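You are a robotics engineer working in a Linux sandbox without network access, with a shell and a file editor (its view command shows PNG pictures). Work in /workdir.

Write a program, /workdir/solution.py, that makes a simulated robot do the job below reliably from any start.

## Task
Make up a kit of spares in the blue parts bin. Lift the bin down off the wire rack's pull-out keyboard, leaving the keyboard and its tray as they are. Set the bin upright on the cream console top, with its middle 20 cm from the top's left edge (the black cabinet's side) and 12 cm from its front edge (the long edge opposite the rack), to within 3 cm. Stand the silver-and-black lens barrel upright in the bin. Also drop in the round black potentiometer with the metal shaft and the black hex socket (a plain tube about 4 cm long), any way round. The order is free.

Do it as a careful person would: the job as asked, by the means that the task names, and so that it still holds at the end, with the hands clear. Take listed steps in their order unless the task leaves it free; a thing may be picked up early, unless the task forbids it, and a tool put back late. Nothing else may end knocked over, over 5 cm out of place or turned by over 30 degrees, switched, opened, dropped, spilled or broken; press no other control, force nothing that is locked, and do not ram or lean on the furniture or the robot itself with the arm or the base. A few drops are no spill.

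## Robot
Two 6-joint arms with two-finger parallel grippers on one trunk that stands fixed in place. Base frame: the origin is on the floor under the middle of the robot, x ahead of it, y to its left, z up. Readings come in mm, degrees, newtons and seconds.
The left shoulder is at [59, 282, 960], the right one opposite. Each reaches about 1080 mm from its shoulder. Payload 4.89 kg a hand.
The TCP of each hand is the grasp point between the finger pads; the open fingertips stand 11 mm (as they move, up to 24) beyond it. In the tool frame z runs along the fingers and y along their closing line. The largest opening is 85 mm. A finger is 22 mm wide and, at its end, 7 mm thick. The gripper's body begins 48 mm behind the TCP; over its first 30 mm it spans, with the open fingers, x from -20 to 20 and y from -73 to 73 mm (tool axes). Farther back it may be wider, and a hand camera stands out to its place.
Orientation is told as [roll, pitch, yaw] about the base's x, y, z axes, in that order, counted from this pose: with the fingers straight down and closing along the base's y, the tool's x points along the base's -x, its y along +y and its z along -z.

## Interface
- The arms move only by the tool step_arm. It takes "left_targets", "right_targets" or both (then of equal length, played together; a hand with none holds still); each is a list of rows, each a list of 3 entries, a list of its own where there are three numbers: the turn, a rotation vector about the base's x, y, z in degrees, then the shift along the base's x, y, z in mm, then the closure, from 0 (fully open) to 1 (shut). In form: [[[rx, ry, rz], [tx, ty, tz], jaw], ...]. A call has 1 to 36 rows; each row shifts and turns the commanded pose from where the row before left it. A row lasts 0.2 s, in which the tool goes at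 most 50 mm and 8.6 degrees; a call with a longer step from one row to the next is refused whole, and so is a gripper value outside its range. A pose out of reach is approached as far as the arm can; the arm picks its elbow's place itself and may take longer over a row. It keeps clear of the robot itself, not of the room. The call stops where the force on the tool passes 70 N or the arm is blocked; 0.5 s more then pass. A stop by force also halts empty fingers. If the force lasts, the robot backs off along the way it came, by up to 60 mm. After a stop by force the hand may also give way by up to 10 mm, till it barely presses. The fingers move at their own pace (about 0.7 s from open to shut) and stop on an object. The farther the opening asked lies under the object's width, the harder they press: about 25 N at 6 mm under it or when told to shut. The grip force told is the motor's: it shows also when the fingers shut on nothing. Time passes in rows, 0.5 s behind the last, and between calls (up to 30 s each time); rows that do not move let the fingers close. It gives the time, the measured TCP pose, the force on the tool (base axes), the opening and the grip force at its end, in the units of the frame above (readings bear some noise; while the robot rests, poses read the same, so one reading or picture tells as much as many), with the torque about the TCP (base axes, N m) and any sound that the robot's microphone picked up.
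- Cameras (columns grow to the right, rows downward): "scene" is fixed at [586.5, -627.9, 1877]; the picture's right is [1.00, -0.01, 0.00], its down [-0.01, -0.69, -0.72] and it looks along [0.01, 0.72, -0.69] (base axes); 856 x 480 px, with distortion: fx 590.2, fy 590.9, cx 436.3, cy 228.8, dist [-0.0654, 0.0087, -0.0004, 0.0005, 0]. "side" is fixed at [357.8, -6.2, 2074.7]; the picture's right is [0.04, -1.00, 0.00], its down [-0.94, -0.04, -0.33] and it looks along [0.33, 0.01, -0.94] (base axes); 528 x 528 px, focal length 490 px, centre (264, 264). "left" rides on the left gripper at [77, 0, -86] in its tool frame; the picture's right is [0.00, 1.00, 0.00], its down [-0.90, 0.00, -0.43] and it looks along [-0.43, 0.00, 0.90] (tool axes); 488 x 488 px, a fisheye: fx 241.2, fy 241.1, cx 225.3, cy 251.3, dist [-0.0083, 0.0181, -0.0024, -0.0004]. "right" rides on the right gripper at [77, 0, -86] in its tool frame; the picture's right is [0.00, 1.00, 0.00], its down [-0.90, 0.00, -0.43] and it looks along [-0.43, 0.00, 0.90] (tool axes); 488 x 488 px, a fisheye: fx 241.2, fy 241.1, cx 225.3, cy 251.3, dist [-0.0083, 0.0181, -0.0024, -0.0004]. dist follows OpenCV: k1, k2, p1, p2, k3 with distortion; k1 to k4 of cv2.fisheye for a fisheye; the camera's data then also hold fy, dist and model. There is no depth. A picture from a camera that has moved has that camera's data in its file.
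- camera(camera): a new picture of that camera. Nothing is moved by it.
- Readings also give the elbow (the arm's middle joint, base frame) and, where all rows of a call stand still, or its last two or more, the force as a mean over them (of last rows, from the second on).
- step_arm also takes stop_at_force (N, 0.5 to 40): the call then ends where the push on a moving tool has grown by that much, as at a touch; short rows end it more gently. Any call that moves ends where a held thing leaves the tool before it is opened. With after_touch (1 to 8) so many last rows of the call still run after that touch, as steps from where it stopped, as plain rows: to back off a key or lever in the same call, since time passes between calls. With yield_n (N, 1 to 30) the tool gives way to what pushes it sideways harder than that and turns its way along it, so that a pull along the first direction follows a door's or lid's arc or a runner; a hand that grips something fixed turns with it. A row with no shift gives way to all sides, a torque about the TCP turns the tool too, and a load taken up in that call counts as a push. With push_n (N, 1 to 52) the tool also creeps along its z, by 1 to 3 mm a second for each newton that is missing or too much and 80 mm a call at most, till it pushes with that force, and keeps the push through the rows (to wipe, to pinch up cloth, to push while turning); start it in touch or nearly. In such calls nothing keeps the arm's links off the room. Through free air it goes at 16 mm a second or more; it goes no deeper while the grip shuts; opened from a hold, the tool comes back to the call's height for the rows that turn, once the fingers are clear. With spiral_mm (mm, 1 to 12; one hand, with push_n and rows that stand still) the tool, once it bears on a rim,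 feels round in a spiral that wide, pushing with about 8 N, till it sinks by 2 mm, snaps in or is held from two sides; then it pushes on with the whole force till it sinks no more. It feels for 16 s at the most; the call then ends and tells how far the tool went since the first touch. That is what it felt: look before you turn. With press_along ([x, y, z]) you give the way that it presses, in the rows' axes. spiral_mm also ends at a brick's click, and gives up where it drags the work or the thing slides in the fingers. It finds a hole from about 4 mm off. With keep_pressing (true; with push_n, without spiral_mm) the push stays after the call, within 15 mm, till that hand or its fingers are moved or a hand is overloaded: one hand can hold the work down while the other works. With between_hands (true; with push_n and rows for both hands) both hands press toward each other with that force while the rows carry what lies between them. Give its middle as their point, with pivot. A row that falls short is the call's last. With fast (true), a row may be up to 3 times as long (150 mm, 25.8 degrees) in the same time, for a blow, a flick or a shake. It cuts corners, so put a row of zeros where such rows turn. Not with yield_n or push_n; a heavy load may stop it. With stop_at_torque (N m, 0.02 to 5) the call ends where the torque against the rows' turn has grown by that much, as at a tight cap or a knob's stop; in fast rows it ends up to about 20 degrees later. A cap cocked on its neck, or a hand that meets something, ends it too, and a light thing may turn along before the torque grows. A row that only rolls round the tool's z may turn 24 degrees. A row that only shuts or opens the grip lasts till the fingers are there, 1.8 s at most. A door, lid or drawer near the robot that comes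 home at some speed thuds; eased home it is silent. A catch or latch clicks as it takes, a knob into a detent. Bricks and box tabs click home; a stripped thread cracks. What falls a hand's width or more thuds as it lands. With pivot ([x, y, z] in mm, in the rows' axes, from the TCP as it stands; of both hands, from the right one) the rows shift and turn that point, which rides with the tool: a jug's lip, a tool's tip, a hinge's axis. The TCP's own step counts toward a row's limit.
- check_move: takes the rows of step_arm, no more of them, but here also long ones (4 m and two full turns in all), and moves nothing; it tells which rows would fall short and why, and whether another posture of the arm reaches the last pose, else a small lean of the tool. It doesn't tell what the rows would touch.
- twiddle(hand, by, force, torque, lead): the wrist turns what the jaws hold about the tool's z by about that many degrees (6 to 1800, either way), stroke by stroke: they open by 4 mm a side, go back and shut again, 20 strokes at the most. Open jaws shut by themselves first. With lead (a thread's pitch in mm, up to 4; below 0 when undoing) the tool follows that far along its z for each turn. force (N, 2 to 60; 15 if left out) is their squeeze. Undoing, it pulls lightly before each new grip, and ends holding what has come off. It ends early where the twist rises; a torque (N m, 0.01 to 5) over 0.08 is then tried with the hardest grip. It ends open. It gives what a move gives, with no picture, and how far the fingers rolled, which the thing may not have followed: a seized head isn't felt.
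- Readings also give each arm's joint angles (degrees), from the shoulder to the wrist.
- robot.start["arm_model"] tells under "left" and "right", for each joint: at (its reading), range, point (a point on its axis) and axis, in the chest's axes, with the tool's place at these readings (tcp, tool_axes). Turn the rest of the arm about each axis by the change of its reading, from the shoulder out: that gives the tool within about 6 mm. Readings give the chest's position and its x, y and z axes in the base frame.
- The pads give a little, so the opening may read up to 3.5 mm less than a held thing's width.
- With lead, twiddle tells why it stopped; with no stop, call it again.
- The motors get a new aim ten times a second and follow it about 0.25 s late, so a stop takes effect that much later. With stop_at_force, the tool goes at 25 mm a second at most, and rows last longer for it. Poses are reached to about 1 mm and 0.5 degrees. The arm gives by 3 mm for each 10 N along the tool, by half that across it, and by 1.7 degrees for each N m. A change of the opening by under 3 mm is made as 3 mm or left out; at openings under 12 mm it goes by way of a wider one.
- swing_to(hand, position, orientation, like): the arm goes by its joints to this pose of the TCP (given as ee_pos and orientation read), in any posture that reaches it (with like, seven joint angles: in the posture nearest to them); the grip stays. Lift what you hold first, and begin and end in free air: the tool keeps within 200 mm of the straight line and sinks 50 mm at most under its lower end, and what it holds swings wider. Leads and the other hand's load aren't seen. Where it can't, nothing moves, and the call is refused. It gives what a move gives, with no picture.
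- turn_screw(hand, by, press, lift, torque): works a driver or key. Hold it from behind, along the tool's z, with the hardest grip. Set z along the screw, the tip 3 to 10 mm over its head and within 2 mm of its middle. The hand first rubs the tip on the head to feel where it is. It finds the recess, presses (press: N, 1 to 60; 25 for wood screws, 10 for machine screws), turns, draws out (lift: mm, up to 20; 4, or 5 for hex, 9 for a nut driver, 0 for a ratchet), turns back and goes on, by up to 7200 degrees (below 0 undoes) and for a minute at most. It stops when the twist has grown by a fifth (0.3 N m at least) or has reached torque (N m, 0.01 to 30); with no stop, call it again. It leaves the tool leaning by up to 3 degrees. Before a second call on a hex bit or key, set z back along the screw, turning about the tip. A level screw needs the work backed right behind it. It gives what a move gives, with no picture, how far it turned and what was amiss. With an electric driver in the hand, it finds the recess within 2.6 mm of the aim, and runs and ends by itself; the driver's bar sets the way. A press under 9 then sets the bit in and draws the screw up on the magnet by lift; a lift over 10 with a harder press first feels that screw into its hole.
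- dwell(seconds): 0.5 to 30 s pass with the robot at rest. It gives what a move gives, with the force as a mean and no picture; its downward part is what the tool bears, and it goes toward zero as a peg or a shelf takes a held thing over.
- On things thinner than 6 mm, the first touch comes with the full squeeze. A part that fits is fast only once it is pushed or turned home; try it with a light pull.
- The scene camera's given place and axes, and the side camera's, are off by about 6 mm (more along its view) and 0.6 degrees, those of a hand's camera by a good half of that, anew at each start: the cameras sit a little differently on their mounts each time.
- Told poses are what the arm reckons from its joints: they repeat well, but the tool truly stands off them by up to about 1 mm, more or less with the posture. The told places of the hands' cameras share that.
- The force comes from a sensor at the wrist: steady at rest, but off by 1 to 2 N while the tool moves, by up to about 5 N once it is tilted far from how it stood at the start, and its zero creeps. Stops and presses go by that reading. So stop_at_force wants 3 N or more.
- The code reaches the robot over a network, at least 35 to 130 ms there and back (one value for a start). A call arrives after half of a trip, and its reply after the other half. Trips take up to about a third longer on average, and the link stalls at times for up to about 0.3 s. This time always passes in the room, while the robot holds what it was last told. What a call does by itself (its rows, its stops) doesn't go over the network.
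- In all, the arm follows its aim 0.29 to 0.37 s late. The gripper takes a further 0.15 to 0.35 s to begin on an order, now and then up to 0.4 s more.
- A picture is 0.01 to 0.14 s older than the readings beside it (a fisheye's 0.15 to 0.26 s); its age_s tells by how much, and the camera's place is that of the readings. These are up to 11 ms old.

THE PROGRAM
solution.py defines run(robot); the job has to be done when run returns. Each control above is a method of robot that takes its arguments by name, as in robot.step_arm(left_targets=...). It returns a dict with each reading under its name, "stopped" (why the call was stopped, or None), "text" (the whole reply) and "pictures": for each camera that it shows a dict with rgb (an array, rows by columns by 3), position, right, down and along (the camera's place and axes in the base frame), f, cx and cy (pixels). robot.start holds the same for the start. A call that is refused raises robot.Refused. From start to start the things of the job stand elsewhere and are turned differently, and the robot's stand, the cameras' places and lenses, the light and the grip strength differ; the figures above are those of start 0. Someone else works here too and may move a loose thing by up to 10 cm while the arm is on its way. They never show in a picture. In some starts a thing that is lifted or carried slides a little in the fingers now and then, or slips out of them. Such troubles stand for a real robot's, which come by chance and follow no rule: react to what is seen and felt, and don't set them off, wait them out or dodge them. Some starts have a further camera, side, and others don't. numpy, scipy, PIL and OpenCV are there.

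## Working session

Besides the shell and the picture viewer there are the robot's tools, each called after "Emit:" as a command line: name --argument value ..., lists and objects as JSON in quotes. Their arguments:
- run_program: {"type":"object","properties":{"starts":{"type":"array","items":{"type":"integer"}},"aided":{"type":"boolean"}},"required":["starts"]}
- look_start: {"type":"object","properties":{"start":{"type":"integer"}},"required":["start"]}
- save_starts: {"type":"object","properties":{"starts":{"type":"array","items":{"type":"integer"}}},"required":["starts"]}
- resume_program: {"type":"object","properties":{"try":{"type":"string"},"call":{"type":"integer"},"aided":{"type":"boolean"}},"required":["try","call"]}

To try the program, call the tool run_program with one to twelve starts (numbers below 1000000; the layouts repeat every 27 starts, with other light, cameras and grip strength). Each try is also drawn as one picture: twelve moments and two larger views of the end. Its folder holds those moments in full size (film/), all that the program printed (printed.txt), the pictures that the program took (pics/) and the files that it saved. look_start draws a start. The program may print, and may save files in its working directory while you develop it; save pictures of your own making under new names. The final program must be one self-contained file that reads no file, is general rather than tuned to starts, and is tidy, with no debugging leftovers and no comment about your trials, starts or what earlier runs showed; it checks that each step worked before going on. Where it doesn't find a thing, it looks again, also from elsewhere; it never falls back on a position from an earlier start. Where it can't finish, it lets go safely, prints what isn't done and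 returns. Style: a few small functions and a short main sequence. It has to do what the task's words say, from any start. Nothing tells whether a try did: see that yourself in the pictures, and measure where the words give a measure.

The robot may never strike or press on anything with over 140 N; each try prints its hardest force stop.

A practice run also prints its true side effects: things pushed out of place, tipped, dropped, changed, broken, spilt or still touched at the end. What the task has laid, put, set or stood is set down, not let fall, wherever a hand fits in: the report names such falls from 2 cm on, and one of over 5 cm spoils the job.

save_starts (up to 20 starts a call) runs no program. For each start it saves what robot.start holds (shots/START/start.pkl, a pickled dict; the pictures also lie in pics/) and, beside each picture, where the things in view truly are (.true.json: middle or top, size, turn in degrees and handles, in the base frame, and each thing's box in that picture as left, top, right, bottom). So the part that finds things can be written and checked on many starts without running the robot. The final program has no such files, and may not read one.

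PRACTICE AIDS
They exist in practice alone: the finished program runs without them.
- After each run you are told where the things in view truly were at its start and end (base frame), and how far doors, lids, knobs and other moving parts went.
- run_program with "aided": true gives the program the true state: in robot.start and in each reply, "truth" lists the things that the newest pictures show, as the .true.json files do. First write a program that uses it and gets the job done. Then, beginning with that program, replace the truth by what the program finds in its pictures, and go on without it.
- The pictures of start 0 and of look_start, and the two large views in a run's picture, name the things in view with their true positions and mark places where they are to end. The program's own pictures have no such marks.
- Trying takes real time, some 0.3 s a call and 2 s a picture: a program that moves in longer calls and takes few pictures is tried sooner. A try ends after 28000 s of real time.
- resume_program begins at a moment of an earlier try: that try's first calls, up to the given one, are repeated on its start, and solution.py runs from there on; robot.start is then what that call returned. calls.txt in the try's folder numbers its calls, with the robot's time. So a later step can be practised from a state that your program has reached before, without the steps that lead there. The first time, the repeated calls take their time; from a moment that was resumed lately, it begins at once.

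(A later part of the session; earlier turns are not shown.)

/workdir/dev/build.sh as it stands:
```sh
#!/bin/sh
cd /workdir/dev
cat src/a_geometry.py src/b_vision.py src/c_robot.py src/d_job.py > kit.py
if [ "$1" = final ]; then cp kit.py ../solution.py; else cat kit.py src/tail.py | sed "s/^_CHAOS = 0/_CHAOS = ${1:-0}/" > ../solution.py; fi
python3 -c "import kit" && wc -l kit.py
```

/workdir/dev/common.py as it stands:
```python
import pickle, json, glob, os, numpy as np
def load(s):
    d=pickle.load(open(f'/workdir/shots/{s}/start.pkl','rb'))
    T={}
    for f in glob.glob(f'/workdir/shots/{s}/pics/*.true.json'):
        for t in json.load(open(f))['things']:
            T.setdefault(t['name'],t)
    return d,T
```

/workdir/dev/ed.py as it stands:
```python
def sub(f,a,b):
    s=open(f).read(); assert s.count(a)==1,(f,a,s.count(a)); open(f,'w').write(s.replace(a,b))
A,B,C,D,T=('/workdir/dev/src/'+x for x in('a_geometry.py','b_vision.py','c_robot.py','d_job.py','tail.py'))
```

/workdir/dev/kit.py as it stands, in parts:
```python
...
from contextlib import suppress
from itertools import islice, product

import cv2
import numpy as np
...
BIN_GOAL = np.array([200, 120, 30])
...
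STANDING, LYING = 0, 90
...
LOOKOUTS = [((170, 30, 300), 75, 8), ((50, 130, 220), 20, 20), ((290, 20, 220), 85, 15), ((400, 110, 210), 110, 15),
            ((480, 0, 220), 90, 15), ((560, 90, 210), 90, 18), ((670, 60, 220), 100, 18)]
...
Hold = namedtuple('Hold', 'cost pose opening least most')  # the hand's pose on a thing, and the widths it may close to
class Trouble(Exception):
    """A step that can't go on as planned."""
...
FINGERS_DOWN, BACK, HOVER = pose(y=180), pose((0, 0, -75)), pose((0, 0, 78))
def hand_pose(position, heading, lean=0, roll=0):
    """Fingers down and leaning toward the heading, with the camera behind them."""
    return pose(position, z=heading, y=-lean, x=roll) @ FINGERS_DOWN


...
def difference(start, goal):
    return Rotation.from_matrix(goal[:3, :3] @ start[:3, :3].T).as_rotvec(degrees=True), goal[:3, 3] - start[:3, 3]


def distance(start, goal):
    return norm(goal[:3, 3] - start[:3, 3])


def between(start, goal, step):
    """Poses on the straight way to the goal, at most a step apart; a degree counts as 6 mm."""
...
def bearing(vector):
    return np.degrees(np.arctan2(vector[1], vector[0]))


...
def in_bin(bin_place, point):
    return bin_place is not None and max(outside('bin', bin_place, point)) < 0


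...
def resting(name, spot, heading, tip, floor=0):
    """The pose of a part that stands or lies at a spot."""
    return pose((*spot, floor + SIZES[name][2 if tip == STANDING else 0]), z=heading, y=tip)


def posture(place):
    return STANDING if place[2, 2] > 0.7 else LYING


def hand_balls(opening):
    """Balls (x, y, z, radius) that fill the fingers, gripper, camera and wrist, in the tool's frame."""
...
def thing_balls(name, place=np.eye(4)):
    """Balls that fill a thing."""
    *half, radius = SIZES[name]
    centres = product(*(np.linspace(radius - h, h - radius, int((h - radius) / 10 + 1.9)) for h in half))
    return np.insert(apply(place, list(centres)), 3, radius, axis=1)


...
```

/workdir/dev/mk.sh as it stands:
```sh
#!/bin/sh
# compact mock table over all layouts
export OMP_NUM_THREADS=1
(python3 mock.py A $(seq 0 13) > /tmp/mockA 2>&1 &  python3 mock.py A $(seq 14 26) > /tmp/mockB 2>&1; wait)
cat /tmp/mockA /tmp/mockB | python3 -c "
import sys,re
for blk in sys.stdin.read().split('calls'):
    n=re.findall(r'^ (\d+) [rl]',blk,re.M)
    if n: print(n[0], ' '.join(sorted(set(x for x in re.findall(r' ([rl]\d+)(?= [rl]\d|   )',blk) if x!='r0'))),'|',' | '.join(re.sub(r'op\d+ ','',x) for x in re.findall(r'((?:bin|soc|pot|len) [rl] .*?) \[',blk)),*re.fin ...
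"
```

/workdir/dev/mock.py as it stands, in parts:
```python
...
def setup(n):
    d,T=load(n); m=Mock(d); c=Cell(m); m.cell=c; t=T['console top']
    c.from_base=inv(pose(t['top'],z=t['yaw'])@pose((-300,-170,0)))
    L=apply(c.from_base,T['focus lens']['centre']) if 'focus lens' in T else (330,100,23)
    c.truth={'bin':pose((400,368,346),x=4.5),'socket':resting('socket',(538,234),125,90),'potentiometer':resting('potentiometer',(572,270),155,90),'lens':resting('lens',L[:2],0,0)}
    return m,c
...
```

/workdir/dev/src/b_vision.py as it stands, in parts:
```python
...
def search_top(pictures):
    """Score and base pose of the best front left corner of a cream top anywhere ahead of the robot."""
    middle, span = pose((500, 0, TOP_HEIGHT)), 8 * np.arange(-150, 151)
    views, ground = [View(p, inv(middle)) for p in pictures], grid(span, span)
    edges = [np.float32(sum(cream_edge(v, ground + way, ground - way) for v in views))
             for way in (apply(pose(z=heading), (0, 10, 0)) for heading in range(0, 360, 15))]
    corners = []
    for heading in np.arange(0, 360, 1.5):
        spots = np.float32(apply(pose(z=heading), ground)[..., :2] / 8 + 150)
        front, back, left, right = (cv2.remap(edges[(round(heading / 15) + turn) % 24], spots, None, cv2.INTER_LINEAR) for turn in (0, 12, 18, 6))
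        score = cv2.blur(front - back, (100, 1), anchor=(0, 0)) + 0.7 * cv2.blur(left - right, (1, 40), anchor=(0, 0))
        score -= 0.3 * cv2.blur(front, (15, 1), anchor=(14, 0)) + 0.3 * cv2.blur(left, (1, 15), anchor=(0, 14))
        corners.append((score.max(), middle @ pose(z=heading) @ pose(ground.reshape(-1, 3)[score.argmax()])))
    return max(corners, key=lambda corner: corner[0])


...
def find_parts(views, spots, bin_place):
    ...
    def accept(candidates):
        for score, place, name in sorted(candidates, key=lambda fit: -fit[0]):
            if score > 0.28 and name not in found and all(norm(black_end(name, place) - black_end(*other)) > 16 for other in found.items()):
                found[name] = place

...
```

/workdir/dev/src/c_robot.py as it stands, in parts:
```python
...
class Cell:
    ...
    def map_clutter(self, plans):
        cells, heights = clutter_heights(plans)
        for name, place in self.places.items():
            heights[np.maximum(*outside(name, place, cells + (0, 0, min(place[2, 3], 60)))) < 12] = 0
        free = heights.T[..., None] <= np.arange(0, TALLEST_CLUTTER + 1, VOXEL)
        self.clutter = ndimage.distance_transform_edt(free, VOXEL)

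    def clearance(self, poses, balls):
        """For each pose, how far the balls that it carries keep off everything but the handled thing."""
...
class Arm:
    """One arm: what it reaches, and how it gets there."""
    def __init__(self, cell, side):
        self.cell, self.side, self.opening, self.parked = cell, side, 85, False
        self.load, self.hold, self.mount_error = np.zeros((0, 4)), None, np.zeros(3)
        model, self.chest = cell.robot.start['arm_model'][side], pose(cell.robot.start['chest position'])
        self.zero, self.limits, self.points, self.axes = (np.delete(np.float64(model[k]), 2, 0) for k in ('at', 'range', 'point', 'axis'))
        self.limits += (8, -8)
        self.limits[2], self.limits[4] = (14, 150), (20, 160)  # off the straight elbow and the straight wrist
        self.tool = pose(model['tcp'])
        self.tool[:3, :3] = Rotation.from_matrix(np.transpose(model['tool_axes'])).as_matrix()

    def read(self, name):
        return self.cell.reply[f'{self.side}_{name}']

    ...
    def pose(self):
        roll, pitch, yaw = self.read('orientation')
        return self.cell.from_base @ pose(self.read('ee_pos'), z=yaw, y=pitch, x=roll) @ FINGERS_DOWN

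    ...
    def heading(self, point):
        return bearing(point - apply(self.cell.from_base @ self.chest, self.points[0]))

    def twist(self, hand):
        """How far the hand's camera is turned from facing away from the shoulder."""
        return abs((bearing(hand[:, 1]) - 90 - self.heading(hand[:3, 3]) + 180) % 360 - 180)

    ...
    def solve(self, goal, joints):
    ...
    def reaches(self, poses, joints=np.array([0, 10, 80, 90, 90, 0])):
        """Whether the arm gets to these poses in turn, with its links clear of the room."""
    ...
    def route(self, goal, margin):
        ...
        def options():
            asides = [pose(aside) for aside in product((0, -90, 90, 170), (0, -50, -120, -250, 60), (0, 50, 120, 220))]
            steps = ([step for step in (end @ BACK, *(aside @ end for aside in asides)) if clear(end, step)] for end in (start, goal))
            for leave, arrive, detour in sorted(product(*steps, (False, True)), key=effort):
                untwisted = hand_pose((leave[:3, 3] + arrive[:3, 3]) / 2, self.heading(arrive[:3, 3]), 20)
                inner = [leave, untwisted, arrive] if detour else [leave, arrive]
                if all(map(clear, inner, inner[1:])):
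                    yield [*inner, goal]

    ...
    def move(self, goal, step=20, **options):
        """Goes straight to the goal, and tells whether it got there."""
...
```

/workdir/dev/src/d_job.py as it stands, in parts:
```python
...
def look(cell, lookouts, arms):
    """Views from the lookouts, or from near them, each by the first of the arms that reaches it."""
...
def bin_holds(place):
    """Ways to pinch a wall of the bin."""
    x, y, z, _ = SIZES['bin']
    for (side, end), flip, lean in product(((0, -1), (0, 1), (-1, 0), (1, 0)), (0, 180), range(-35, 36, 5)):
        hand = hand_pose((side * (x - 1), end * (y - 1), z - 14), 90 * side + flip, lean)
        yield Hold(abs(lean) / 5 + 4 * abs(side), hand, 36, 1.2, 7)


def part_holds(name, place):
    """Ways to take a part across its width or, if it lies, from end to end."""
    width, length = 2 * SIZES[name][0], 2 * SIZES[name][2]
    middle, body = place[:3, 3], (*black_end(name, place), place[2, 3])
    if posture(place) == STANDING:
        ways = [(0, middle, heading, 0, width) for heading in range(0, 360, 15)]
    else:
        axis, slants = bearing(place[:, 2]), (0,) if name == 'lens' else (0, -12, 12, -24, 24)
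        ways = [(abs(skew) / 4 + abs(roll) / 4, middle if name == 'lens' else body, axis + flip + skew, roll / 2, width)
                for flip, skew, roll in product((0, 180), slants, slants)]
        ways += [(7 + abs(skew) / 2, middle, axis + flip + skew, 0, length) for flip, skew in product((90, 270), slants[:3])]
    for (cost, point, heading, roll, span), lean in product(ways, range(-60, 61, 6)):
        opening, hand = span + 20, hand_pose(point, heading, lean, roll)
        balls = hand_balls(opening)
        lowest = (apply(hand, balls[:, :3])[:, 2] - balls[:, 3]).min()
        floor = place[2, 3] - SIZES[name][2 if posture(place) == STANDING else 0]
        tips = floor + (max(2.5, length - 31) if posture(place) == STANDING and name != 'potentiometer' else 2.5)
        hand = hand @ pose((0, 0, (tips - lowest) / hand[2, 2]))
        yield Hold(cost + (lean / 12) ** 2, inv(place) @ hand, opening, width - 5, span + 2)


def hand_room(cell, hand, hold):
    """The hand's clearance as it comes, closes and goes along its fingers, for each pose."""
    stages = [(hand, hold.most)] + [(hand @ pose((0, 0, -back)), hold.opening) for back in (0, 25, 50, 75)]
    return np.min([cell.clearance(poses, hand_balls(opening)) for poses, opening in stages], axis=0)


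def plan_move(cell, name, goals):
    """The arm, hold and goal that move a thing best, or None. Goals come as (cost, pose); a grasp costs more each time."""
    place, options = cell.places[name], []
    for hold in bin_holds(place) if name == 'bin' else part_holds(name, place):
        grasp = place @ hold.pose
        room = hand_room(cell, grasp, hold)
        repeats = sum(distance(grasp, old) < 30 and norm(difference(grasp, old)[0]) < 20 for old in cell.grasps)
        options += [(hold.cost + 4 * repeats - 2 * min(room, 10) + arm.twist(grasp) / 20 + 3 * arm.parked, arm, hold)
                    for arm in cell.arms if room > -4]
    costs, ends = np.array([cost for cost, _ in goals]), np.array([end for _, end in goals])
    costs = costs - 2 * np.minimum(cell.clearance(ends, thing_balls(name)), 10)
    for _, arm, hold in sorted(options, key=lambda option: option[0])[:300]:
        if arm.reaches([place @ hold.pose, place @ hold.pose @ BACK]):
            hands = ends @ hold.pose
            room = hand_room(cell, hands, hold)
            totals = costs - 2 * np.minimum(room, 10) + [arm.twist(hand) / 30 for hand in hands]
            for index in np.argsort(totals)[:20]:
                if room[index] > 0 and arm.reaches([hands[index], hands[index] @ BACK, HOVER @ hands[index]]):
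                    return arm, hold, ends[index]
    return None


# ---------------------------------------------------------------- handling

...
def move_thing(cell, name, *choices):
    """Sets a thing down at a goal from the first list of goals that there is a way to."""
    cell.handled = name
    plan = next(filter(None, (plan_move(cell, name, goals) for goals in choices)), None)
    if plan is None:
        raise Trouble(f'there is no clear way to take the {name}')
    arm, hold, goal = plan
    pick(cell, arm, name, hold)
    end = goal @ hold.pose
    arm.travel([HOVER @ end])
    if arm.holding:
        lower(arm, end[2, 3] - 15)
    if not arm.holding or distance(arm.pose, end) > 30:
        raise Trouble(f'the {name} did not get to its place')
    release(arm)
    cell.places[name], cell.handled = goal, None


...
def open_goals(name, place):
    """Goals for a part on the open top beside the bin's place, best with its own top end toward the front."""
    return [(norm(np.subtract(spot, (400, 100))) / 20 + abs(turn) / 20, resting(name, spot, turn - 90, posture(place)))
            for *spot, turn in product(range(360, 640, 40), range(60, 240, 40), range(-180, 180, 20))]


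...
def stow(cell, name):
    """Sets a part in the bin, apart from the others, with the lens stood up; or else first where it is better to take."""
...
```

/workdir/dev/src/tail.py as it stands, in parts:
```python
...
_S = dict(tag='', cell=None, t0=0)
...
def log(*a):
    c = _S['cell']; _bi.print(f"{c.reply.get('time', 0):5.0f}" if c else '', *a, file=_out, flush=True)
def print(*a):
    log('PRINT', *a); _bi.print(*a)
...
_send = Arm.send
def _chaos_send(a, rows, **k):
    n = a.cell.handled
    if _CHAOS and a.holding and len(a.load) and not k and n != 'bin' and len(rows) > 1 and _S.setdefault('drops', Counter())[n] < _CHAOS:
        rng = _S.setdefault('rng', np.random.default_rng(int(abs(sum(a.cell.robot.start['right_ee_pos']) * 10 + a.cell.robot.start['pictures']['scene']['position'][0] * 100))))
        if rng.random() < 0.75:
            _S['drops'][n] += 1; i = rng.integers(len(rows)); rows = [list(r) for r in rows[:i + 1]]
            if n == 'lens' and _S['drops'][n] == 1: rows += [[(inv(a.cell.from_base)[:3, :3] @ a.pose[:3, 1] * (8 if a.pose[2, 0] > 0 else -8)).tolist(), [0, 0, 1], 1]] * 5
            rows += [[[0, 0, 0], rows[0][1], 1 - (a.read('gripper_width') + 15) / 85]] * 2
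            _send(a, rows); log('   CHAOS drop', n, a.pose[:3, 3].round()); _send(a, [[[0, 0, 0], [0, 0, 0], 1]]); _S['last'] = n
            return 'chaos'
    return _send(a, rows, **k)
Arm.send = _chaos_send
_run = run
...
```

```bash
cd /workdir/dev; cat > t_way.py <<'E'
from mock import *
import mock
kit.clutter_heights=fake_heights
m,c=setup(5); c.places=dict(c.truth,bin=pose(BIN_GOAL)); c.map_clutter([1])
h=np.load('heights47.npy'); 
import sys; np.set_printoptions(linewidth=250,threshold=10**6)
print('   ',np.arange(300,660,10)//10)
for y in range(340,60,-10): print(y,np.minimum(99,h[y//5,60:132:2]))
E
python3 t_way.py
```

```text
    [30 31 32 33 34 35 36 37 38 39 40 41 42 43 44 45 46 47 48 49 50 51 52 53 54 55 56 57 58 59 60 61 62 63 64 65]
340 [ 0  0  0  0  0  0  0  0  0  0  0  0  0  0  0  0 10 20 20  0  5  0  0  0  0  0  0  0  0  0  0 65 10 60  5  0]
330 [ 0  0  0  0  0  0 15 20 20  0  0  0  0  0  0 10 15 10  5  0 15  0  0  0  0  0  0  0  0  0  0 15 65  0  0  0]
320 [ 0  0  0  0  0  0 25 25 25 10  0  0  0  0  0 15 15 10  5  0  0 10  0  0  0  0  0  0  0  0  0 15  5  0  0  0]
310 [ 0  0  0  0  0  0 30 30 25 20  0  0  0  0  0  0 15 10 10  5  0 15  0  0  0  0  0  0  0  0  0  0  5  0  0  0]
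300 [ 0  0  0  0  0  0  0 35 30 25  0  0  0  0  0  0 20  0  5 25 20 15 15  0  0  0  0  0  0  0  0  0  0  0  0  0]
290 [ 0  0  0  0  0  0  0 25  0  0  0  0  0  0  0  0  0  0  0  0  0 20  0  0  0  0  0  0  0  0  0  0  5  0  0  0]
280 [ 0  0  0  0  5  0  0  0  0  0  0  0  0  0  0  0  0  0  0  0  0  0  0  0  0  0  0  0  0  0  0 10 10 10  0  0]
270 [ 0  0  0 15  5  0  0  0  0  0  0  0  0  0  0  0  0  0  0  0  0  0  0  0  0  0  0 10  5 20  0  0  0  0  0  0]
260 [ 0  0  0  5  0  0  0  0  0  0  0  0  0  0  0  0  0  0  0  0  0  0  0  0  0  0  0  0 30 25  0  0  0  0  0  0]
250 [ 0  0  0 10  5  0  0  0  0  0  0  0  0  0  0  0  0  0  0  0  0  0  0 15  0  0  0  0  0  0  0  0  0  0  0  0]
240 [ 0  0  0  0  5  0  0  0  0  0  0  0  0  0  0  0  0  0  0  0  0  0  0 20 10  0  0  0  0  0  0  0  0  0  0  0]
230 [ 0  0  0  0 10  5  0  0  0  0  0  0  0  0  0  0  0  0  0  0  0  0  0  0 15  0  0  0  0  0  0  0  0  0  0  0]
220 [ 0  0  0  0 15 10  0  0  0  0  0  0  0  0  0  0  0  0  0  0  0  0  0  0 20 15  0  0  0  0  0  0  0  0  0  0]
210 [0 0 0 0 0 0 0 0 0 0 0 0 0 0 0 0 0 0 0 0 0 0 0 0 0 0 0 0 0 0 0 0 0 0 0 0]
200 [0 0 0 0 0 0 0 0 0 0 0 0 0 0 0 0 0 0 0 0 0 0 0 0 0 0 0 0 0 0 0 0 0 0 0 0]
190 [ 0  0  0  0  0  0  0  0  0  0  0  0  0  0  0  0  0  0  0  0  0  0  0  0  0  0  0  0  0  0  0  0  0  0 10  0]
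180 [ 0  0  0  0  0  0  0  0  0  0  0  0  0  0  0  0  0  0  0 55 45  0  0  0  0  0  0  0  0  0  0  0  0  0 15  0]
170 [ 0  0  0  0  0  0  0  0  0  0  0  0  0  0  0  0  0  0 65 70 70 65  0  0  0  0  0  0  0  0  0  0  0  0 15  5]
160 [ 0  0  0  0  0  0  0  0  0  0  0  0  0  0  0  0  0  0 65 75 80 85 65 10  0  0  0  0  0  0  0  0  0  0  0 10]
150 [ 0  0  0  0  0  0  0  0  0  0  0  0  0  0  0  0  0  0 70 75 80 80 80 75  0  0  0  0  0  0  0  0  0  0  0 10]
140 [ 0  0  0  0  0  0  0  0  0  0  0  0  0  0  0  0  0  0  0 80 90 90 85 80 35  0  0  0  0  0  0  0  0  0  0 10]
130 [ 0  0  0  0  0  0  0  0  0  0  0  0  0  0  0  0  0  0  0  0 80 80 75 70 70  0  0  0  0  0  0  0  0  0  0  0]
120 [ 0  0  0  0  0  0  0  0  0  0  0  0  0  0  0  0  0  0  0  0  0 75 70 65  0  0  0  0  0  0  0  0  0  0  0  0]
110 [ 0  0  0  0  0  0  0  0  0  0  0  0  0  0  0  0  0  0  0  0  0  0 65  0  0  0  0  0  0  0  0  0  0  0  0  0]
100 [0 0 0 0 0 0 0 0 0 0 0 0 0 0 0 0 0 0 0 0 0 0 0 0 0 0 0 0 0 0 0 0 0 0 0 0]
90 [0 0 0 0 0 0 0 0 0 0 0 0 0 0 0 0 0 0 0 0 0 0 0 0 0 0 0 0 0 0 0 0 0 0 0 0]
80 [0 0 0 0 0 0 0 0 0 0 0 0 0 0 0 0 0 0 0 0 0 0 0 0 0 0 0 0 0 0 0 0 0 0 0 0]
70 [0 0 0 0 0 0 0 0 0 0 0 0 0 0 0 0 0 0 0 0 0 0 0 0 0 0 0 0 0 0 0 0 0 0 0 0]
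```

```bash
cd /workdir/dev; cat > t_lying.py <<'E'
from mock import *
kit.clutter_heights=fake_heights; kit.track=lambda *a:np.eye(4)
sd=kit.lower; kit.lower=lambda a,d:sd(a,d+15)
pm=kit.plan_move
def plan(c,n,g):
    t=time.time(); r=pm(c,n,g)
    if r is None: print(f' NOPLAN({time.time()-t:.0f}s)',end=''); return r
    arm,hold,goal=r; G=c.places[n]@hold.pose; c.robot.width=hold.least+3
    print(' |',arm.side[0],f'op{hold.opening:.0f} tilt{np.degrees(np.arccos(-G[2,2])):.0f} r{hand_room(c,G,hold):.0f}',goal[:3,3].round(),'SL'[posture(goal)>0],f'r{hand_room(c,goal@hold.pose,hold):.0f}',end=''); return r
kit.plan_move=plan
rng=np.random.default_rng(int(sys.argv[1]))
for i in range(int(sys.argv[2])):
    n=rng.integers(27); m,c=setup(n); B=pose(BIN_GOAL)
    c.places=dict(bin=B,socket=resting('socket',(250,150),10,90,4),potentiometer=resting('potentiometer',(240,95),10,90,4)); c.map_clutter([1])
    while True:
        s=rng.uniform((110,50),(290,190)) if i%3==0 else c.truth['lens'][:2,3]+rng.normal(size=2)*30
        p=resting('lens',s,rng.uniform(-180,180),90,4*in_bin(B,(*s,15))); c.handled=None
        if c.clearance(p,thing_balls('lens'))>-0.5 and s.min()>15: break
    c.places['lens']=p; print(n,s.round(),round(bearing(p[:,2])),'B' if in_bin(B,(*s,15)) else ' ',end='')
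    try:
        for k in range(3):
            look(c,LOOKOUTS[-1:],c.arms); stow(c,'lens')
            if posture(c.places['lens'])==STANDING: break
    except Trouble as e: print(' TROUBLE',e,end='')
    print(flush=True)
E
export OMP_NUM_THREADS=1; (timeout 560 python3 t_lying.py 1 18 > /tmp/a & timeout 560 python3 t_lying.py 2 18 > /tmp/b; wait); cat /tmp/a /tmp/b | cut -c1-200
```

```text
12 [166. 109.] 118 B22 [164. 164.] -147 BTraceback (most recent call last):
  File "/workdir/dev/t_lying.py", line 22, in <module>
    look(c,LOOKOUTS[-1:],c.arms); stow(c,'lens')
    ~~~~^^^^^^^^^^^^^^^^^^^^^^^^
  File "/workdir/dev/kit.py", line 681, in look
    views.append(arm.view())
                 ~~~~~~~~^^
  File "/workdir/dev/kit.py", line 661, in view
    view = View(self.cell.picture(self.side), self.cell.from_base, self.pose, balls)
                ~~~~~~~~~~~~~~~~~^^^^^^^^^^^
  File "/workdir/dev/kit.py", line 518, in picture
    return self.robot.camera(camera=camera)['pictures'][camera]
           ^^^^^^^^^^^^^^^^^
AttributeError: 'Mock' object has no attribute 'camera'
Traceback (most recent call last):
  File "/workdir/dev/t_lying.py", line 22, in <module>
    look(c,LOOKOUTS[-1:],c.arms); stow(c,'lens')
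    ~~~~^^^^^^^^^^^^^^^^^^^^^^^^
  File "/workdir/dev/kit.py", line 681, in look
    views.append(arm.view())
                 ~~~~~~~~^^
  File "/workdir/dev/kit.py", line 661, in view
    view = View(self.cell.picture(self.side), self.cell.from_base, self.pose, balls)
                ~~~~~~~~~~~~~~~~~^^^^^^^^^^^
  File "/workdir/dev/kit.py", line 518, in picture
    return self.robot.camera(camera=camera)['pictures'][camera]
           ^^^^^^^^^^^^^^^^^
AttributeError: 'Mock' object has no attribute 'camera'
```

```bash
cd /workdir/dev; sed -i 's/^sd=kit.lower;/Arm.view=lambda a:None; sd=kit.lower;/' t_lying.py; export OMP_NUM_THREADS=1; (timeout 560 python3 t_lying.py 1 18 > /tmp/a & timeout 560 python3 t_lying.py 2 18 > /tmp/b; wait); cat /tmp/a /tmp/b | cut -c1-200
```

```text
12 [166. 109.] 118 B NOPLAN(7s) | r op57 tilt6 r11 [400. 100.  18.] L r11 TROUBLE the right arm has no clear way
13 [436.  42.] -170   | r op57 tilt36 r9 [140. 120.  27.] S r2
23 [267. 254.] 104   NOPLAN(0s) | r op57 tilt18 r6 [400. 100.  18.] L r11 | r op57 tilt36 r12 [140. 120.  27.] S r2
20 [165. 113.] -132 B NOPLAN(7s) | r op57 tilt0 r13 [400. 100.  18.] L r11 | r op57 tilt36 r12 [140. 120.  27.] S r2
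10 [322.  85.] 90   NOPLAN(3s) | r op66 tilt12 r6 [400. 100.  18.] L r10 | r op57 tilt36 r12 [140. 120.  27.] S r2
10 [337. 131.] 173   NOPLAN(3s) | r op57 tilt0 r11 [400. 100.  18.] L r11 | r op57 tilt36 r12 [140. 120.  27.] S r2
20 [131. 137.] 100 B NOPLAN(0s) NOPLAN(0s) TROUBLE there is no clear way to take the lens
25 [472.  64.] -166   | r op57 tilt36 r12 [140. 120.  27.] S r2
19 [437.  22.] 51   NOPLAN(10s) | r op57 tilt0 r11 [400. 100.  18.] L r11 TROUBLE the right arm has no clear way
14 [195.  88.] -177 B NOPLAN(0s) NOPLAN(0s) TROUBLE there is no clear way to take the lens
22 [344.  26.] -79   | r op57 tilt36 r12 [140. 120.  27.] S r2
17 [396.  28.] 110   NOPLAN(12s) | r op57 tilt0 r11 [400. 100.  18.] L r11 TROUBLE the right arm has no clear way
26 [137. 118.] 142 B NOPLAN(2s) | r op57 tilt24 r2 [400. 100.  18.] L r12 | r op57 tilt36 r4 [140. 120.  27.] S r2
26 [366.  37.] 118   NOPLAN(10s) | r op57 tilt0 r11 [400. 100.  18.] L r11 TROUBLE the right arm has no clear way
12 [368. 183.] 97   NOPLAN(4s) | r op57 tilt6 r4 [400. 100.  18.] L r11 TROUBLE the right arm has no clear way
23 [148. 166.] -157 B NOPLAN(0s) NOPLAN(0s) TROUBLE there is no clear way to take the lens
20 [233. 282.] -66   NOPLAN(2s) | l op66 tilt36 r8 [440.  60.  18.] L r11 | r op57 tilt36 r12 [140. 120.  27.] S r2
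22 [388.  86.] -37   | r op57 tilt36 r12 [140. 120.  27.] S r2
22 [164. 164.] -147 B NOPLAN(0s) | r op66 tilt60 r-2 [400. 100.  18.] L r16 | r op57 tilt36 r12 [140. 120.  27.] S r2
7 [425. 110.] -112   | r op57 tilt36 r12 [140. 120.  27.] S r2
23 [259. 259.] 22   NOPLAN(0s) | r op66 tilt18 r-3 [400. 100.  18.] L r11 | r op57 tilt36 r12 [140. 120.  27.] S r2
1 [137. 111.] 61 B NOPLAN(2s) | r op66 tilt12 r0 [400. 100.  18.] L r10 | r op57 tilt36 r12 [140. 120.  27.] S r2
25 [408.  61.] 66   NOPLAN(10s) | r op57 tilt0 r11 [400. 100.  18.] L r11 TROUBLE the right arm has no clear way
11 [372.  82.] -55   | r op57 tilt36 r12 [140. 120.  27.] S r2
15 [217. 171.] -22 B NOPLAN(0s) | l op57 tilt60 r2 [400. 100.  18.] L r14 NOPLAN(7s) | r op57 tilt0 r11 [400. 100.  18.] L r11 TROUBLE the right arm has no clear way
13 [425.  85.] 119   NOPLAN(9s) | r op57 tilt0 r11 [400. 100.  18.] L r11 TROUBLE the right arm has no clear way
11 [352. 138.] 8   | r op57 tilt42 r8 [180. 150.  27.] S r2
13 [145.  74.] -115 B NOPLAN(0s) | r op66 tilt60 r1 [400. 100.  18.] L r16 | r op57 tilt36 r12 [140. 120.  27.] S r2
21 [409.  18.] 120   NOPLAN(12s) | r op57 tilt0 r11 [400. 100.  18.] L r11 TROUBLE the right arm has no clear way
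16 [264. 236.] 157   | l op57 tilt60 r14 [160. 120.  27.] S r26
22 [190.  95.] -162 B NOPLAN(0s) | r op57 tilt30 r-4 [400.  60.  18.] L r12 | r op57 tilt36 r12 [140. 120.  27.] S r2
20 [257. 257.] 8   NOPLAN(1s) | r op66 tilt24 r8 [400. 100.  18.] L r10 | r op57 tilt36 r12 [140. 120.  27.] S r2
16 [240. 261.] -159   NOPLAN(0s) | r op66 tilt24 r2 [400. 100.  18.] L r11 | r op57 tilt36 r12 [140. 120.  27.] S r2
0 [148. 129.] 97 B NOPLAN(4s) | l op66 tilt12 r3 [400. 100.  18.] L r10 | r op57 tilt42 r-2 [180. 150.  27.] S r2
18 [365.  56.] 61   NOPLAN(8s) | r op57 tilt12 r11 [400. 100.  18.] L r11 TROUBLE the right arm has no clear way
1 [201. 170.] 106 B NOPLAN(3s) | r op57 tilt12 r-0 [400. 100.  18.] L r11 TROUBLE the right arm has no clear way
```

```bash
cd /workdir/dev; cat > t_l2.py <<'E'
from mock import *
kit.clutter_heights=fake_heights; kit.track=lambda *a:np.eye(4)
Arm.view=lambda a:None; sd=kit.lower; kit.lower=lambda a,d:sd(a,d+15)
n,x,y,h=map(int,sys.argv[1:]); m,c=setup(n); B=pose(BIN_GOAL); m.width=36
c.places=dict(bin=B,socket=resting('socket',(250,150),10,90,4),potentiometer=resting('potentiometer',(240,95),10,90,4)); c.map_clutter([1])
c.places['lens']=resting('lens',(x,y),h,90,4*in_bin(B,(x,y,15)))
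rt=Arm.route
def route(a,g,mm):
    r=rt(a,g,mm); print('route',mm,a.holding,a.pose[:3,3],'head',round(bearing(a.pose[:,1])-90),'->',g[:3,3],round(bearing(g[:,1])-90),'tw',round(a.twist(g)),a.read('joint angles'),'ik',a.solve(g,np.array([0,10,80,90,90,0]))[0],bool(r)); return r
Arm.route=route
look(c,LOOKOUTS[-1:],c.arms); print(c.arms[0].limits)
stow(c,'lens')
E
python3 t_l2.py 17 396 28 110 2>&1 | grep -v "^  \|Trace"
```

```text
route 16 False [  8.8  72.8 571.7] head 45 -> [-170.9  308.6  460. ] 45 tw 11 [18.3, 9.9, 0.0, 15.2, 25.2, 90.1, 18.4] ik [-34.9 -14.3  64.6  50.3  90.  -34.9] True
route 16 False [ 461.6 -136.2  309.8] head 45 -> [620.1 146.4 162. ] -240 tw 59 [0.5, -3.8, 0.0, 80.9, 77.1, 90.0, 0.5] ik [  1.5  37.3  52.   94.5  72.8 -72.7] True
[[-162.  162.]
 [ -87.  104.]
 [  14.  150.]
 [ -58.  265.]
 [  20.  160.]
 [-167.  167.]]
route 16 False [620.1 146.4 162. ] head -240 -> [396.   28.   97.4] -250 tw 35 [  1.5  37.3   0.   51.9  94.5  72.8 -72.7] ik [ 17.1  15.2  91.1 106.4  90.  -47.9] True
route 16 True [396.   28.   50.4] head -250 -> [400.  100.  100.4] -90 tw 166 [ 17.1  17.4   0.   95.6 113.   90.  -47.9] ik [ 19.7  24.6  77.7 102.3  90.  154.7] True
```

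```bash
cd /workdir/dev; python3 - <<'E'
from ed import *
sub(C,"""                untwisted = hand_pose((leave[:3, 3] + arrive[:3, 3]) / 2, self.heading(arrive[:3, 3]), 20)
                inner = [leave, untwisted, arrive] if detour else [leave, arrive]
""","""                middle = (leave[:3, 3] + arrive[:3, 3]) / 2
                inner = [leave, hand_pose(middle, self.heading(middle), 20), arrive] if detour else [leave, arrive]
""")
sub(C,"""        self.limits[2], self.limits[4] = (14, 150), (20, 160)  # off the straight elbow and the straight wrist""",
"""        self.limits[[2, 4, 5]] = (14, 150), (20, 160), (-145, 145)  # off a straight elbow, a straight wrist and a half roll""")
sub(D,"abs(turn) / 20, resting","max(abs(turn), 40) / 10, resting")
E
./build.sh final; export OMP_NUM_THREADS=1; (timeout 560 python3 t_lying.py 1 18 > /tmp/a & timeout 560 python3 t_lying.py 2 18 > /tmp/b; wait); cat /tmp/a /tmp/b | sed 's/\[400. 100.  18.\]/A/g; s/\[140. 120.  27.\]/B/' | cut -c1-170
```

```text
936 kit.py
12 [166. 109.] 118 B NOPLAN(6s) | r op57 tilt6 r11 A L r11 | r op57 tilt36 r12 B S r2
13 [436.  42.] -170   | r op57 tilt36 r9 B S r2
23 [267. 254.] 104   NOPLAN(0s) | r op57 tilt18 r6 A L r11 | r op57 tilt36 r12 B S r2
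20 [165. 113.] -132 B NOPLAN(6s) | r op57 tilt0 r13 A L r11 | r op57 tilt36 r12 B S r2
10 [322.  85.] 90   NOPLAN(3s) | r op66 tilt12 r6 A L r10 | r op57 tilt36 r12 B S r2
10 [337. 131.] 173   NOPLAN(3s) | r op57 tilt0 r11 A L r11 | r op57 tilt36 r12 B S r2
20 [131. 137.] 100 B NOPLAN(0s) NOPLAN(0s) TROUBLE there is no clear way to take the lens
25 [472.  64.] -166   | r op57 tilt36 r12 B S r2
19 [437.  22.] 51   NOPLAN(10s) | r op57 tilt0 r11 A L r11 | r op57 tilt36 r12 B S r2
14 [195.  88.] -177 B NOPLAN(0s) NOPLAN(0s) TROUBLE there is no clear way to take the lens
22 [344.  26.] -79   | r op57 tilt36 r12 B S r2
17 [396.  28.] 110   NOPLAN(12s) | r op57 tilt0 r11 A L r11 | r op57 tilt36 r12 B S r2
26 [137. 118.] 142 B NOPLAN(2s) | r op57 tilt24 r2 [440.  60.  18.] L r12 | r op57 tilt36 r12 B S r2
26 [366.  37.] 118   NOPLAN(11s) | r op57 tilt0 r11 A L r11 | r op57 tilt36 r12 B S r2
12 [368. 183.] 97   NOPLAN(3s) | r op57 tilt6 r4 A L r11 | r op57 tilt36 r12 B S r2
23 [148. 166.] -157 B NOPLAN(0s) NOPLAN(0s) TROUBLE there is no clear way to take the lens
20 [233. 282.] -66   NOPLAN(2s) | l op66 tilt36 r8 [440. 100.  18.] L r11 | r op57 tilt54 r8 [160. 120.  27.] S r17
22 [388.  86.] -37   | r op57 tilt36 r12 B S r2
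22 [164. 164.] -147 B NOPLAN(0s) | r op66 tilt60 r-2 A L r16 | r op57 tilt36 r12 B S r2
7 [425. 110.] -112   | r op57 tilt36 r12 B S r2
23 [259. 259.] 22   NOPLAN(0s) | r op66 tilt18 r-3 A L r11 | r op57 tilt36 r12 B S r2
1 [137. 111.] 61 B NOPLAN(2s) | r op66 tilt12 r0 A L r10 | r op57 tilt36 r12 B S r2
25 [408.  61.] 66   NOPLAN(10s) | r op57 tilt0 r11 A L r11 | r op57 tilt36 r12 B S r2
11 [372.  82.] -55   | r op57 tilt36 r12 B S r2
15 [217. 171.] -22 B NOPLAN(0s) | l op57 tilt60 r2 [400.  60.  18.] L r10 NOPLAN(9s) | r op57 tilt0 r11 A L r11 | r op57 tilt36 r12 B S r2
13 [425.  85.] 119   NOPLAN(9s) | r op57 tilt0 r11 A L r11 | r op57 tilt36 r12 B S r2
11 [352. 138.] 8   | r op57 tilt42 r8 [180. 150.  27.] S r2
13 [145.  74.] -115 B NOPLAN(0s) | r op66 tilt60 r1 A L r16 | r op57 tilt36 r12 B S r2
21 [409.  18.] 120   NOPLAN(12s) | r op57 tilt0 r11 A L r11 | r op57 tilt36 r12 B S r2
16 [264. 236.] 157   | l op57 tilt60 r14 [160. 120.  27.] S r26
22 [190.  95.] -162 B NOPLAN(0s) | r op57 tilt30 r-4 [400.  60.  18.] L r12 | r op57 tilt36 r12 B S r2
20 [257. 257.] 8   NOPLAN(0s) | r op66 tilt24 r8 A L r10 | r op57 tilt36 r12 B S r2
16 [240. 261.] -159   NOPLAN(0s) | r op66 tilt24 r2 A L r11 | r op57 tilt36 r12 B S r2
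0 [148. 129.] 97 B NOPLAN(3s) | l op66 tilt12 r3 A L r10 NOPLAN(6s) | r op57 tilt0 r11 A L r11 | r op57 tilt36 r12 B S r2
18 [365.  56.] 61   NOPLAN(7s) | r op57 tilt12 r11 A L r11 | r op57 tilt36 r12 B S r2
1 [201. 170.] 106 B NOPLAN(2s) | r op57 tilt12 r-0 A L r11 | r op57 tilt36 r12 B S r2
```

```bash
cd /workdir/dev; python3 - <<'E'
from ed import *
s=open(D).read(); i=s.index('def plan_move'); j=s.index('# ---------------------------------------------------------------- handling')
s=s[:i]+'''def ranked_grasps(cell, name):
    """Cost, arm and hold of the grasps that fit and are in reach, best first. One that was tried before costs more."""
    place, grasps = cell.places[name], []
    for hold in bin_holds(place) if name == 'bin' else part_holds(name, place):
        hand = place @ hold.pose
        room = hand_room(cell, hand, hold)
        repeats = sum(distance(hand, old) < 30 and norm(difference(hand, old)[0]) < 20 for old in cell.grasps)
        grasps += [(hold.cost + 4 * repeats - 2 * min(room, 10) + arm.twist(hand) / 20 + 3 * arm.parked, arm, hold)
                   for arm in cell.arms if room > -4]
    for cost, arm, hold in sorted(grasps, key=itemgetter(0))[:300]:
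        if arm.reaches([place @ hold.pose, place @ hold.pose @ BACK]):
            yield cost, arm, hold


def plans(cell, name, goals):
    """Cost, arm, hold and best goal for each grasp that leads to one. Goals come as (cost, pose)."""
    costs, ends = map(np.array, zip(*goals))
    costs = costs - 2 * np.minimum(cell.clearance(ends, thing_balls(name)), 10)
    for cost, arm, hold in ranked_grasps(cell, name):
        hands = ends @ hold.pose
        room = hand_room(cell, hands, hold)
        totals = cost + costs - 2 * np.minimum(room, 10) + [arm.twist(hand) / 30 for hand in hands]
        for index in np.argsort(totals)[:20]:
            if room[index] > 0 and arm.reaches([hands[index], hands[index] @ BACK, HOVER @ hands[index]]):
                yield totals[index], arm, hold, ends[index]
                break


def plan_move(cell, name, choices):
    """The arm, hold and goal that move a thing best, for the first list of goals that there is a way to."""
    for goals in choices:
        found = list(islice(plans(cell, name, goals), 8))
        if found:
            return min(found, key=itemgetter(0))[1:]
    raise Trouble(f'there is no clear way to take the {name}')


'''+s[j:]
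open(D,'w').write(s)
sub(D,"""    \"\"\"Sets a thing down at a goal from the first list of goals that there is a way to.\"\"\"
    cell.handled = name
    plan = next(filter(None, (plan_move(cell, name, goals) for goals in choices)), None)
    if plan is None:
        raise Trouble(f'there is no clear way to take the {name}')
    arm, hold, goal = plan
""","""    cell.handled = name
    arm, hold, goal = plan_move(cell, name, choices)
""")
sub(D,"""    for (cost, point, heading, roll, span), lean in product(ways, range(-60, 61, 6)):
        opening, hand = span + 20, hand_pose(point, heading, lean, roll)""","""    for (cost, point, heading, roll, span), lean, tight in product(ways, range(-60, 61, 6), (False, True)):
        opening, hand = span + (10 if tight else 20), hand_pose(point, heading, lean, roll)""")
sub(D,"yield Hold(cost + (lean / 12) ** 2, inv","yield Hold(cost + (lean / 12) ** 2 + 15 * tight, inv")
sub(A,"from itertools import islice, product\n","from itertools import islice, product\nfrom operator import itemgetter\n")
sub(B,"key=lambda corner: corner[0])","key=itemgetter(0))")
sub(B,"sorted(candidates, key=lambda fit: -fit[0])","sorted(candidates, key=itemgetter(0), reverse=True)")
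E
./build.sh final; export OMP_NUM_THREADS=1; (timeout 570 python3 t_lying.py 1 18 > /tmp/a & timeout 570 python3 t_lying.py 2 14 > /tmp/b; wait); cat /tmp/a /tmp/b | sed 's/\[400. 100.  18.\]/A/g; s/\[140. 120.  27.\]/B/; s/\[160. 120.  27.\]/C/' | cut -c1-170 | grep " B "
```

```text
948 kit.py
12 [166. 109.] 118 B | r op57 tilt6 r11 A L r11 | r op57 tilt54 r17 C S r10
20 [165. 113.] -132 B | r op57 tilt0 r13 A L r11 | r op57 tilt42 r12 C S r5
20 [131. 137.] 100 B | r op56 tilt6 r-1 A L r13 | r op57 tilt54 r17 C S r17
14 [195.  88.] -177 B TROUBLE there is no clear way to take the lens
26 [137. 118.] 142 B | r op57 tilt24 r2 [440.  60.  18.] L r12 | r op57 tilt54 r25 C S r10
23 [148. 166.] -157 B | r op56 tilt24 r-3 A L r13 | r op57 tilt42 r9 C S r5
20 [233. 282.] -66   | r op66 tilt36 r8 A L r11 | r op57 tilt36 r9 B S r2
22 [164. 164.] -147 B | r op56 tilt24 r-2 A L r13 | r op57 tilt42 r9 C S r5
1 [137. 111.] 61 B | r op66 tilt12 r0 A L r10 | r op57 tilt54 r17 C S r17
15 [217. 171.] -22 B | l op57 tilt60 r2 [400.  60.  18.] L r10 | r op57 tilt0 r11 A L r11 | r op57 tilt54 r17 C S r17
13 [145.  74.] -115 B | r op47 tilt18 r-3 A L r13 | r op57 tilt42 r9 C S r5
22 [190.  95.] -162 B | r op57 tilt30 r-4 [400.  60.  18.] L r12 | r op57 tilt42 r12 C S r5
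```

```bash
cd /workdir/dev; cat /tmp/a /tmp/b | grep -o "tilt[0-9]* r[-0-9]* \[[^]]*\] S r[0-9]*\|TROUBLE.*" | sort | uniq -c; timeout 570 ./mk.sh | cut -c1-170
```

```text
      1 TROUBLE there is no clear way to take the lens
      1 tilt36 r9 [140. 120.  27.] S r2
      5 tilt42 r12 [160. 120.  27.] S r5
      1 tilt42 r8 [180. 150.  27.] S r2
      3 tilt42 r9 [160. 120.  27.] S r5
      1 tilt54 r15 [160. 120.  27.] S r17
      4 tilt54 r17 [160. 120.  27.] S r10
     10 tilt54 r17 [160. 120.  27.] S r17
      1 tilt54 r23 [160. 120.  27.] S r17
      2 tilt54 r25 [160. 120.  27.] S r10
      1 tilt54 r25 [160. 120.  27.] S r17
      1 tilt54 r8 [160. 120.  27.] S r10
      1 tilt60 r14 [160. 120.  27.] S r26
0 l0 r32 r76 | bin l c6 h0 tilt30 r6 | soc r c7 h-248 tilt13 r10 | pot r c11 h-221 tilt22 r9 | len r c0 h0 tilt0 r15
1 l0 r32 | bin l c5 h0 tilt25 r6 | soc r c7 h-248 tilt13 r10 | pot r c11 h-221 tilt22 r9 | len r c1 h90 tilt12 r6
2 l0 | bin r c10 h90 tilt34 r12 | soc r c7 h-248 tilt13 r10 | pot r c11 h-221 tilt22 r9 | len r c0 h75 tilt0 r24
3 l0 | bin r c10 h90 tilt34 r12 | soc r c7 h-248 tilt13 r10 | pot r c11 h-221 tilt22 r9 | len r c6 h90 tilt30 r22
4 l0 | bin r c5 h90 tilt10 r11 | soc r c7 h-248 tilt13 r10 | pot r c11 h-221 tilt22 r9 | len r c1 h90 tilt12 r5
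5 l0 r32 | bin l c7 h90 tilt20 r11 | soc r c7 h-248 tilt13 r10 | pot r c11 h-221 tilt22 r9 | len r c6 h-255 tilt30 r16
6 l0 r32 | bin l c7 h90 tilt20 r11 | soc r c7 h-248 tilt13 r10 | pot r c11 h-221 tilt22 r9 | len r c1 h90 tilt12 r6
7 l0 r32 | bin l c5 h0 tilt25 r6 | soc r c7 h-248 tilt13 r10 | pot r c11 h-221 tilt22 r9 | len r c0 h75 tilt0 r13
8 l0 r76 | bin l c8 h90 tilt24 r11 | soc r c7 h-248 tilt13 r10 | pot r c11 h-221 tilt22 r9 | len r c0 h-240 tilt6 r11
9 l0 | bin r c10 h90 tilt34 r12 | soc r c7 h-248 tilt13 r10 | pot r c11 h-221 tilt22 r9 | len r c0 h75 tilt0 r24
10 l0 r76 | bin l c7 h0 tilt35 r6 | soc r c7 h-248 tilt13 r10 | pot r c11 h-221 tilt22 r9 | len r c0 h15 tilt0 r15
11 l0 r32 | bin l c7 h90 tilt20 r11 | soc r c7 h-248 tilt13 r10 | pot r c11 h-221 tilt22 r9 | len r c0 h90 tilt0 r11
12 l0 | bin r c5 h90 tilt10 r11 | soc r c7 h-248 tilt13 r10 | pot r c11 h-221 tilt22 r9 | len r c0 h75 tilt0 r23
13 l0 | bin r c10 h90 tilt34 r12 | soc r c7 h-248 tilt13 r10 | pot r c11 h-221 tilt22 r9 | len r c0 h75 tilt0 r24
14 l0 r76 | bin l c5 h0 tilt25 r6 | soc r c7 h-248 tilt13 r10 | pot r c11 h-221 tilt22 r9 | len r c0 h75 tilt0 r15
15 l0 r32 r76 | bin l c6 h0 tilt30 r6 | soc r c7 h-248 tilt13 r10 | pot r c11 h-221 tilt22 r9 | len r c4 h90 tilt24 r16
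16 l0 r32 r76 | bin l c6 h0 tilt30 r6 | soc r c7 h-248 tilt13 r10 | pot r c11 h-221 tilt22 r9 | len r c2 h90 tilt18 r7
17 l0 r32 | bin l c5 h0 tilt25 r6 | soc r c7 h-248 tilt13 r10 | pot r c11 h-221 tilt22 r9 | len r c0 h75 tilt0 r24
18 l0 r32 | bin l c5 h0 tilt25 r6 | soc r c7 h-248 tilt13 r10 | pot r c11 h-221 tilt22 r9 | len r c0 h75 tilt0 r24
19 l0 | bin r c10 h90 tilt34 r12 | soc r c7 h-248 tilt13 r10 | pot r c11 h-221 tilt22 r9 | len r c0 h60 tilt0 r24
20 l0 r76 | bin l c7 h0 tilt35 r6 | soc r c7 h-248 tilt13 r10 | pot r c11 h-221 tilt22 r9 | len r c6 h90 tilt30 r23
21 l0 r32 | bin l c7 h90 tilt20 r11 | soc r c7 h-248 tilt13 r10 | pot r c11 h-221 tilt22 r9 | len r c0 h75 tilt0 r24
22 l0 | bin r c10 h90 tilt34 r12 | soc r c7 h-248 tilt13 r10 | pot r c11 h-221 tilt22 r9 | len r c0 h75 tilt0 r16
23 l0 | bin r c10 h90 tilt34 r12 | soc r c7 h-248 tilt13 r10 | pot r c11 h-221 tilt22 r9 | len r c4 h90 tilt24 r10
24 l0 r32 | bin l c5 h0 tilt25 r6 | soc r c7 h-248 tilt13 r10 | pot r c11 h-221 tilt22 r9 | len l c0 h0 tilt0 r15
25 l0 r76 | bin l c5 h0 tilt25 r6 | soc r c7 h-248 tilt13 r10 | pot r c11 h-221 tilt22 r9 | len r c0 h75 tilt0 r24
26 l0 r76 | bin l c8 h90 tilt24 r11 | soc r c7 h-248 tilt13 r10 | pot r c11 h-221 tilt22 r9 | len l c0 h0 tilt0 r20
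```

```bash
cd /workdir/dev; python3 - <<'E'
from ed import *
sub(D,"product(ways, range(-60, 61, 6), (False, True))","product(ways, range(-54, 43, 6), (False, True))")
E
./build.sh final; export OMP_NUM_THREADS=1; (timeout 570 python3 t_lying.py 1 18 > /tmp/a & timeout 570 python3 t_lying.py 2 14 > /tmp/b; wait); cat /tmp/a /tmp/b | grep -o "tilt[0-9]* r[-0-9]* \[[^]]*\] S r[0-9]*\|TROUBLE.*" | sort | uniq -c;  cat /tmp/a /tmp/b | awk '{print gsub(/\|/,"")}' | sort | uniq -c
```

```text
948 kit.py
      2 TROUBLE there is no clear way to take the lens
      1 tilt36 r9 [140. 120.  27.] S r2
     23 tilt42 r12 [160. 120.  27.] S r5
      1 tilt42 r8 [160. 120.  27.] S r5
      1 tilt42 r8 [180. 150.  27.] S r2
      4 tilt42 r9 [160. 120.  27.] S r5
      2 0
      7 1
     23 2
```

```bash
cd /workdir/dev; python3 - <<'E'
from ed import *
s=open(T).read(); i=s.index("            _S['drops'][n] += 1; i = rng"); j=s.index("            _send(a, [[[0, 0, 0], [0, 0, 0], 1]])") if "            _send(a, [[[0, 0, 0], [0, 0, 0], 1]])" in s else s.index("            return 'chaos'")
s=s[:i]+'''            _S['drops'][n] += 1; i = int(len(rows) * rng.random() ** 2 * 0.7); rows = [list(r) for r in rows[:i + 1]]; _send(a, rows)
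            for _ in range(60 if n == 'lens' and _S['drops'][n] == 1 else 0):
                h = rng.uniform(0, 360); g = pose(a.pose[:3, 3], z=h, y=42) @ pose(z=-h) @ pose(-a.pose[:3, 3]) @ a.pose; w = between(a.pose, g, 20)
                if a.cell.clearance(w, np.vstack([hand_balls(55), a.load])).min() > 3 and a.reaches(w, np.delete(a.read('joint angles'), 2)): a.move(g, 30); break
            _send(a, [[[0, 0, 0], [0, 0, 0], 1 - (a.read('gripper_width') + 15) / 85]]); log('   CHAOS drop', n, a.pose[:3, 3].round()); _S['last'] = n
            a.move(pose((0, 0, 15)) @ a.pose); _send(a, [[[0, 0, 0], [0, 0, 0], 1]])
'''+s[j:]
s=s.replace("    return _send(a, rows, **k)\nArm.send","    return _send(a, rows, **k)\nArm.send")
s=s.replace("a.move(pose((0, 0, 15)) @ a.pose); _send","_send")
open(T,'w').write(s)
E
tail -28 src/tail.py | head -20; ./build.sh 1
```

```text
def _after_route(r, a, goal, margin):
    if r and a.holding: log('   way', margin, *(c[:3, 3].round().astype(int).tolist() for c in [a.pose, *r]))
_wrap('route', after=_after_route, owner=Arm)
_CHAOS = 0
_send = Arm.send
def _chaos_send(a, rows, **k):
    n = a.cell.handled
    if _CHAOS and a.holding and len(a.load) and not k and n != 'bin' and len(rows) > 1 and _S.setdefault('drops', Counter())[n] < _CHAOS:
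        rng = _S.setdefault('rng', np.random.default_rng(int(abs(sum(a.cell.robot.start['right_ee_pos']) * 10 + a.cell.robot.start['pictures']['scene']['position'][0] * 100))))
        if rng.random() < 0.75:
            _S['drops'][n] += 1; i = int(len(rows) * rng.random() ** 2 * 0.7); rows = [list(r) for r in rows[:i + 1]]; _send(a, rows)
            for _ in range(60 if n == 'lens' and _S['drops'][n] == 1 else 0):
                h = rng.uniform(0, 360); g = pose(a.pose[:3, 3], z=h, y=42) @ pose(z=-h) @ pose(-a.pose[:3, 3]) @ a.pose; w = between(a.pose, g, 20)
                if a.cell.clearance(w, np.vstack([hand_balls(55), a.load])).min() > 3 and a.reaches(w, np.delete(a.read('joint angles'), 2)): a.move(g, 30); break
            _send(a, [[[0, 0, 0], [0, 0, 0], 1 - (a.read('gripper_width') + 15) / 85]]); log('   CHAOS drop', n, a.pose[:3, 3].round()); _S['last'] = n
            _send(a, [[[0, 0, 0], [0, 0, 0], 1]])
            return 'chaos'
    return _send(a, rows, **k)
Arm.send = _chaos_send
_run = run
948 kit.py
```

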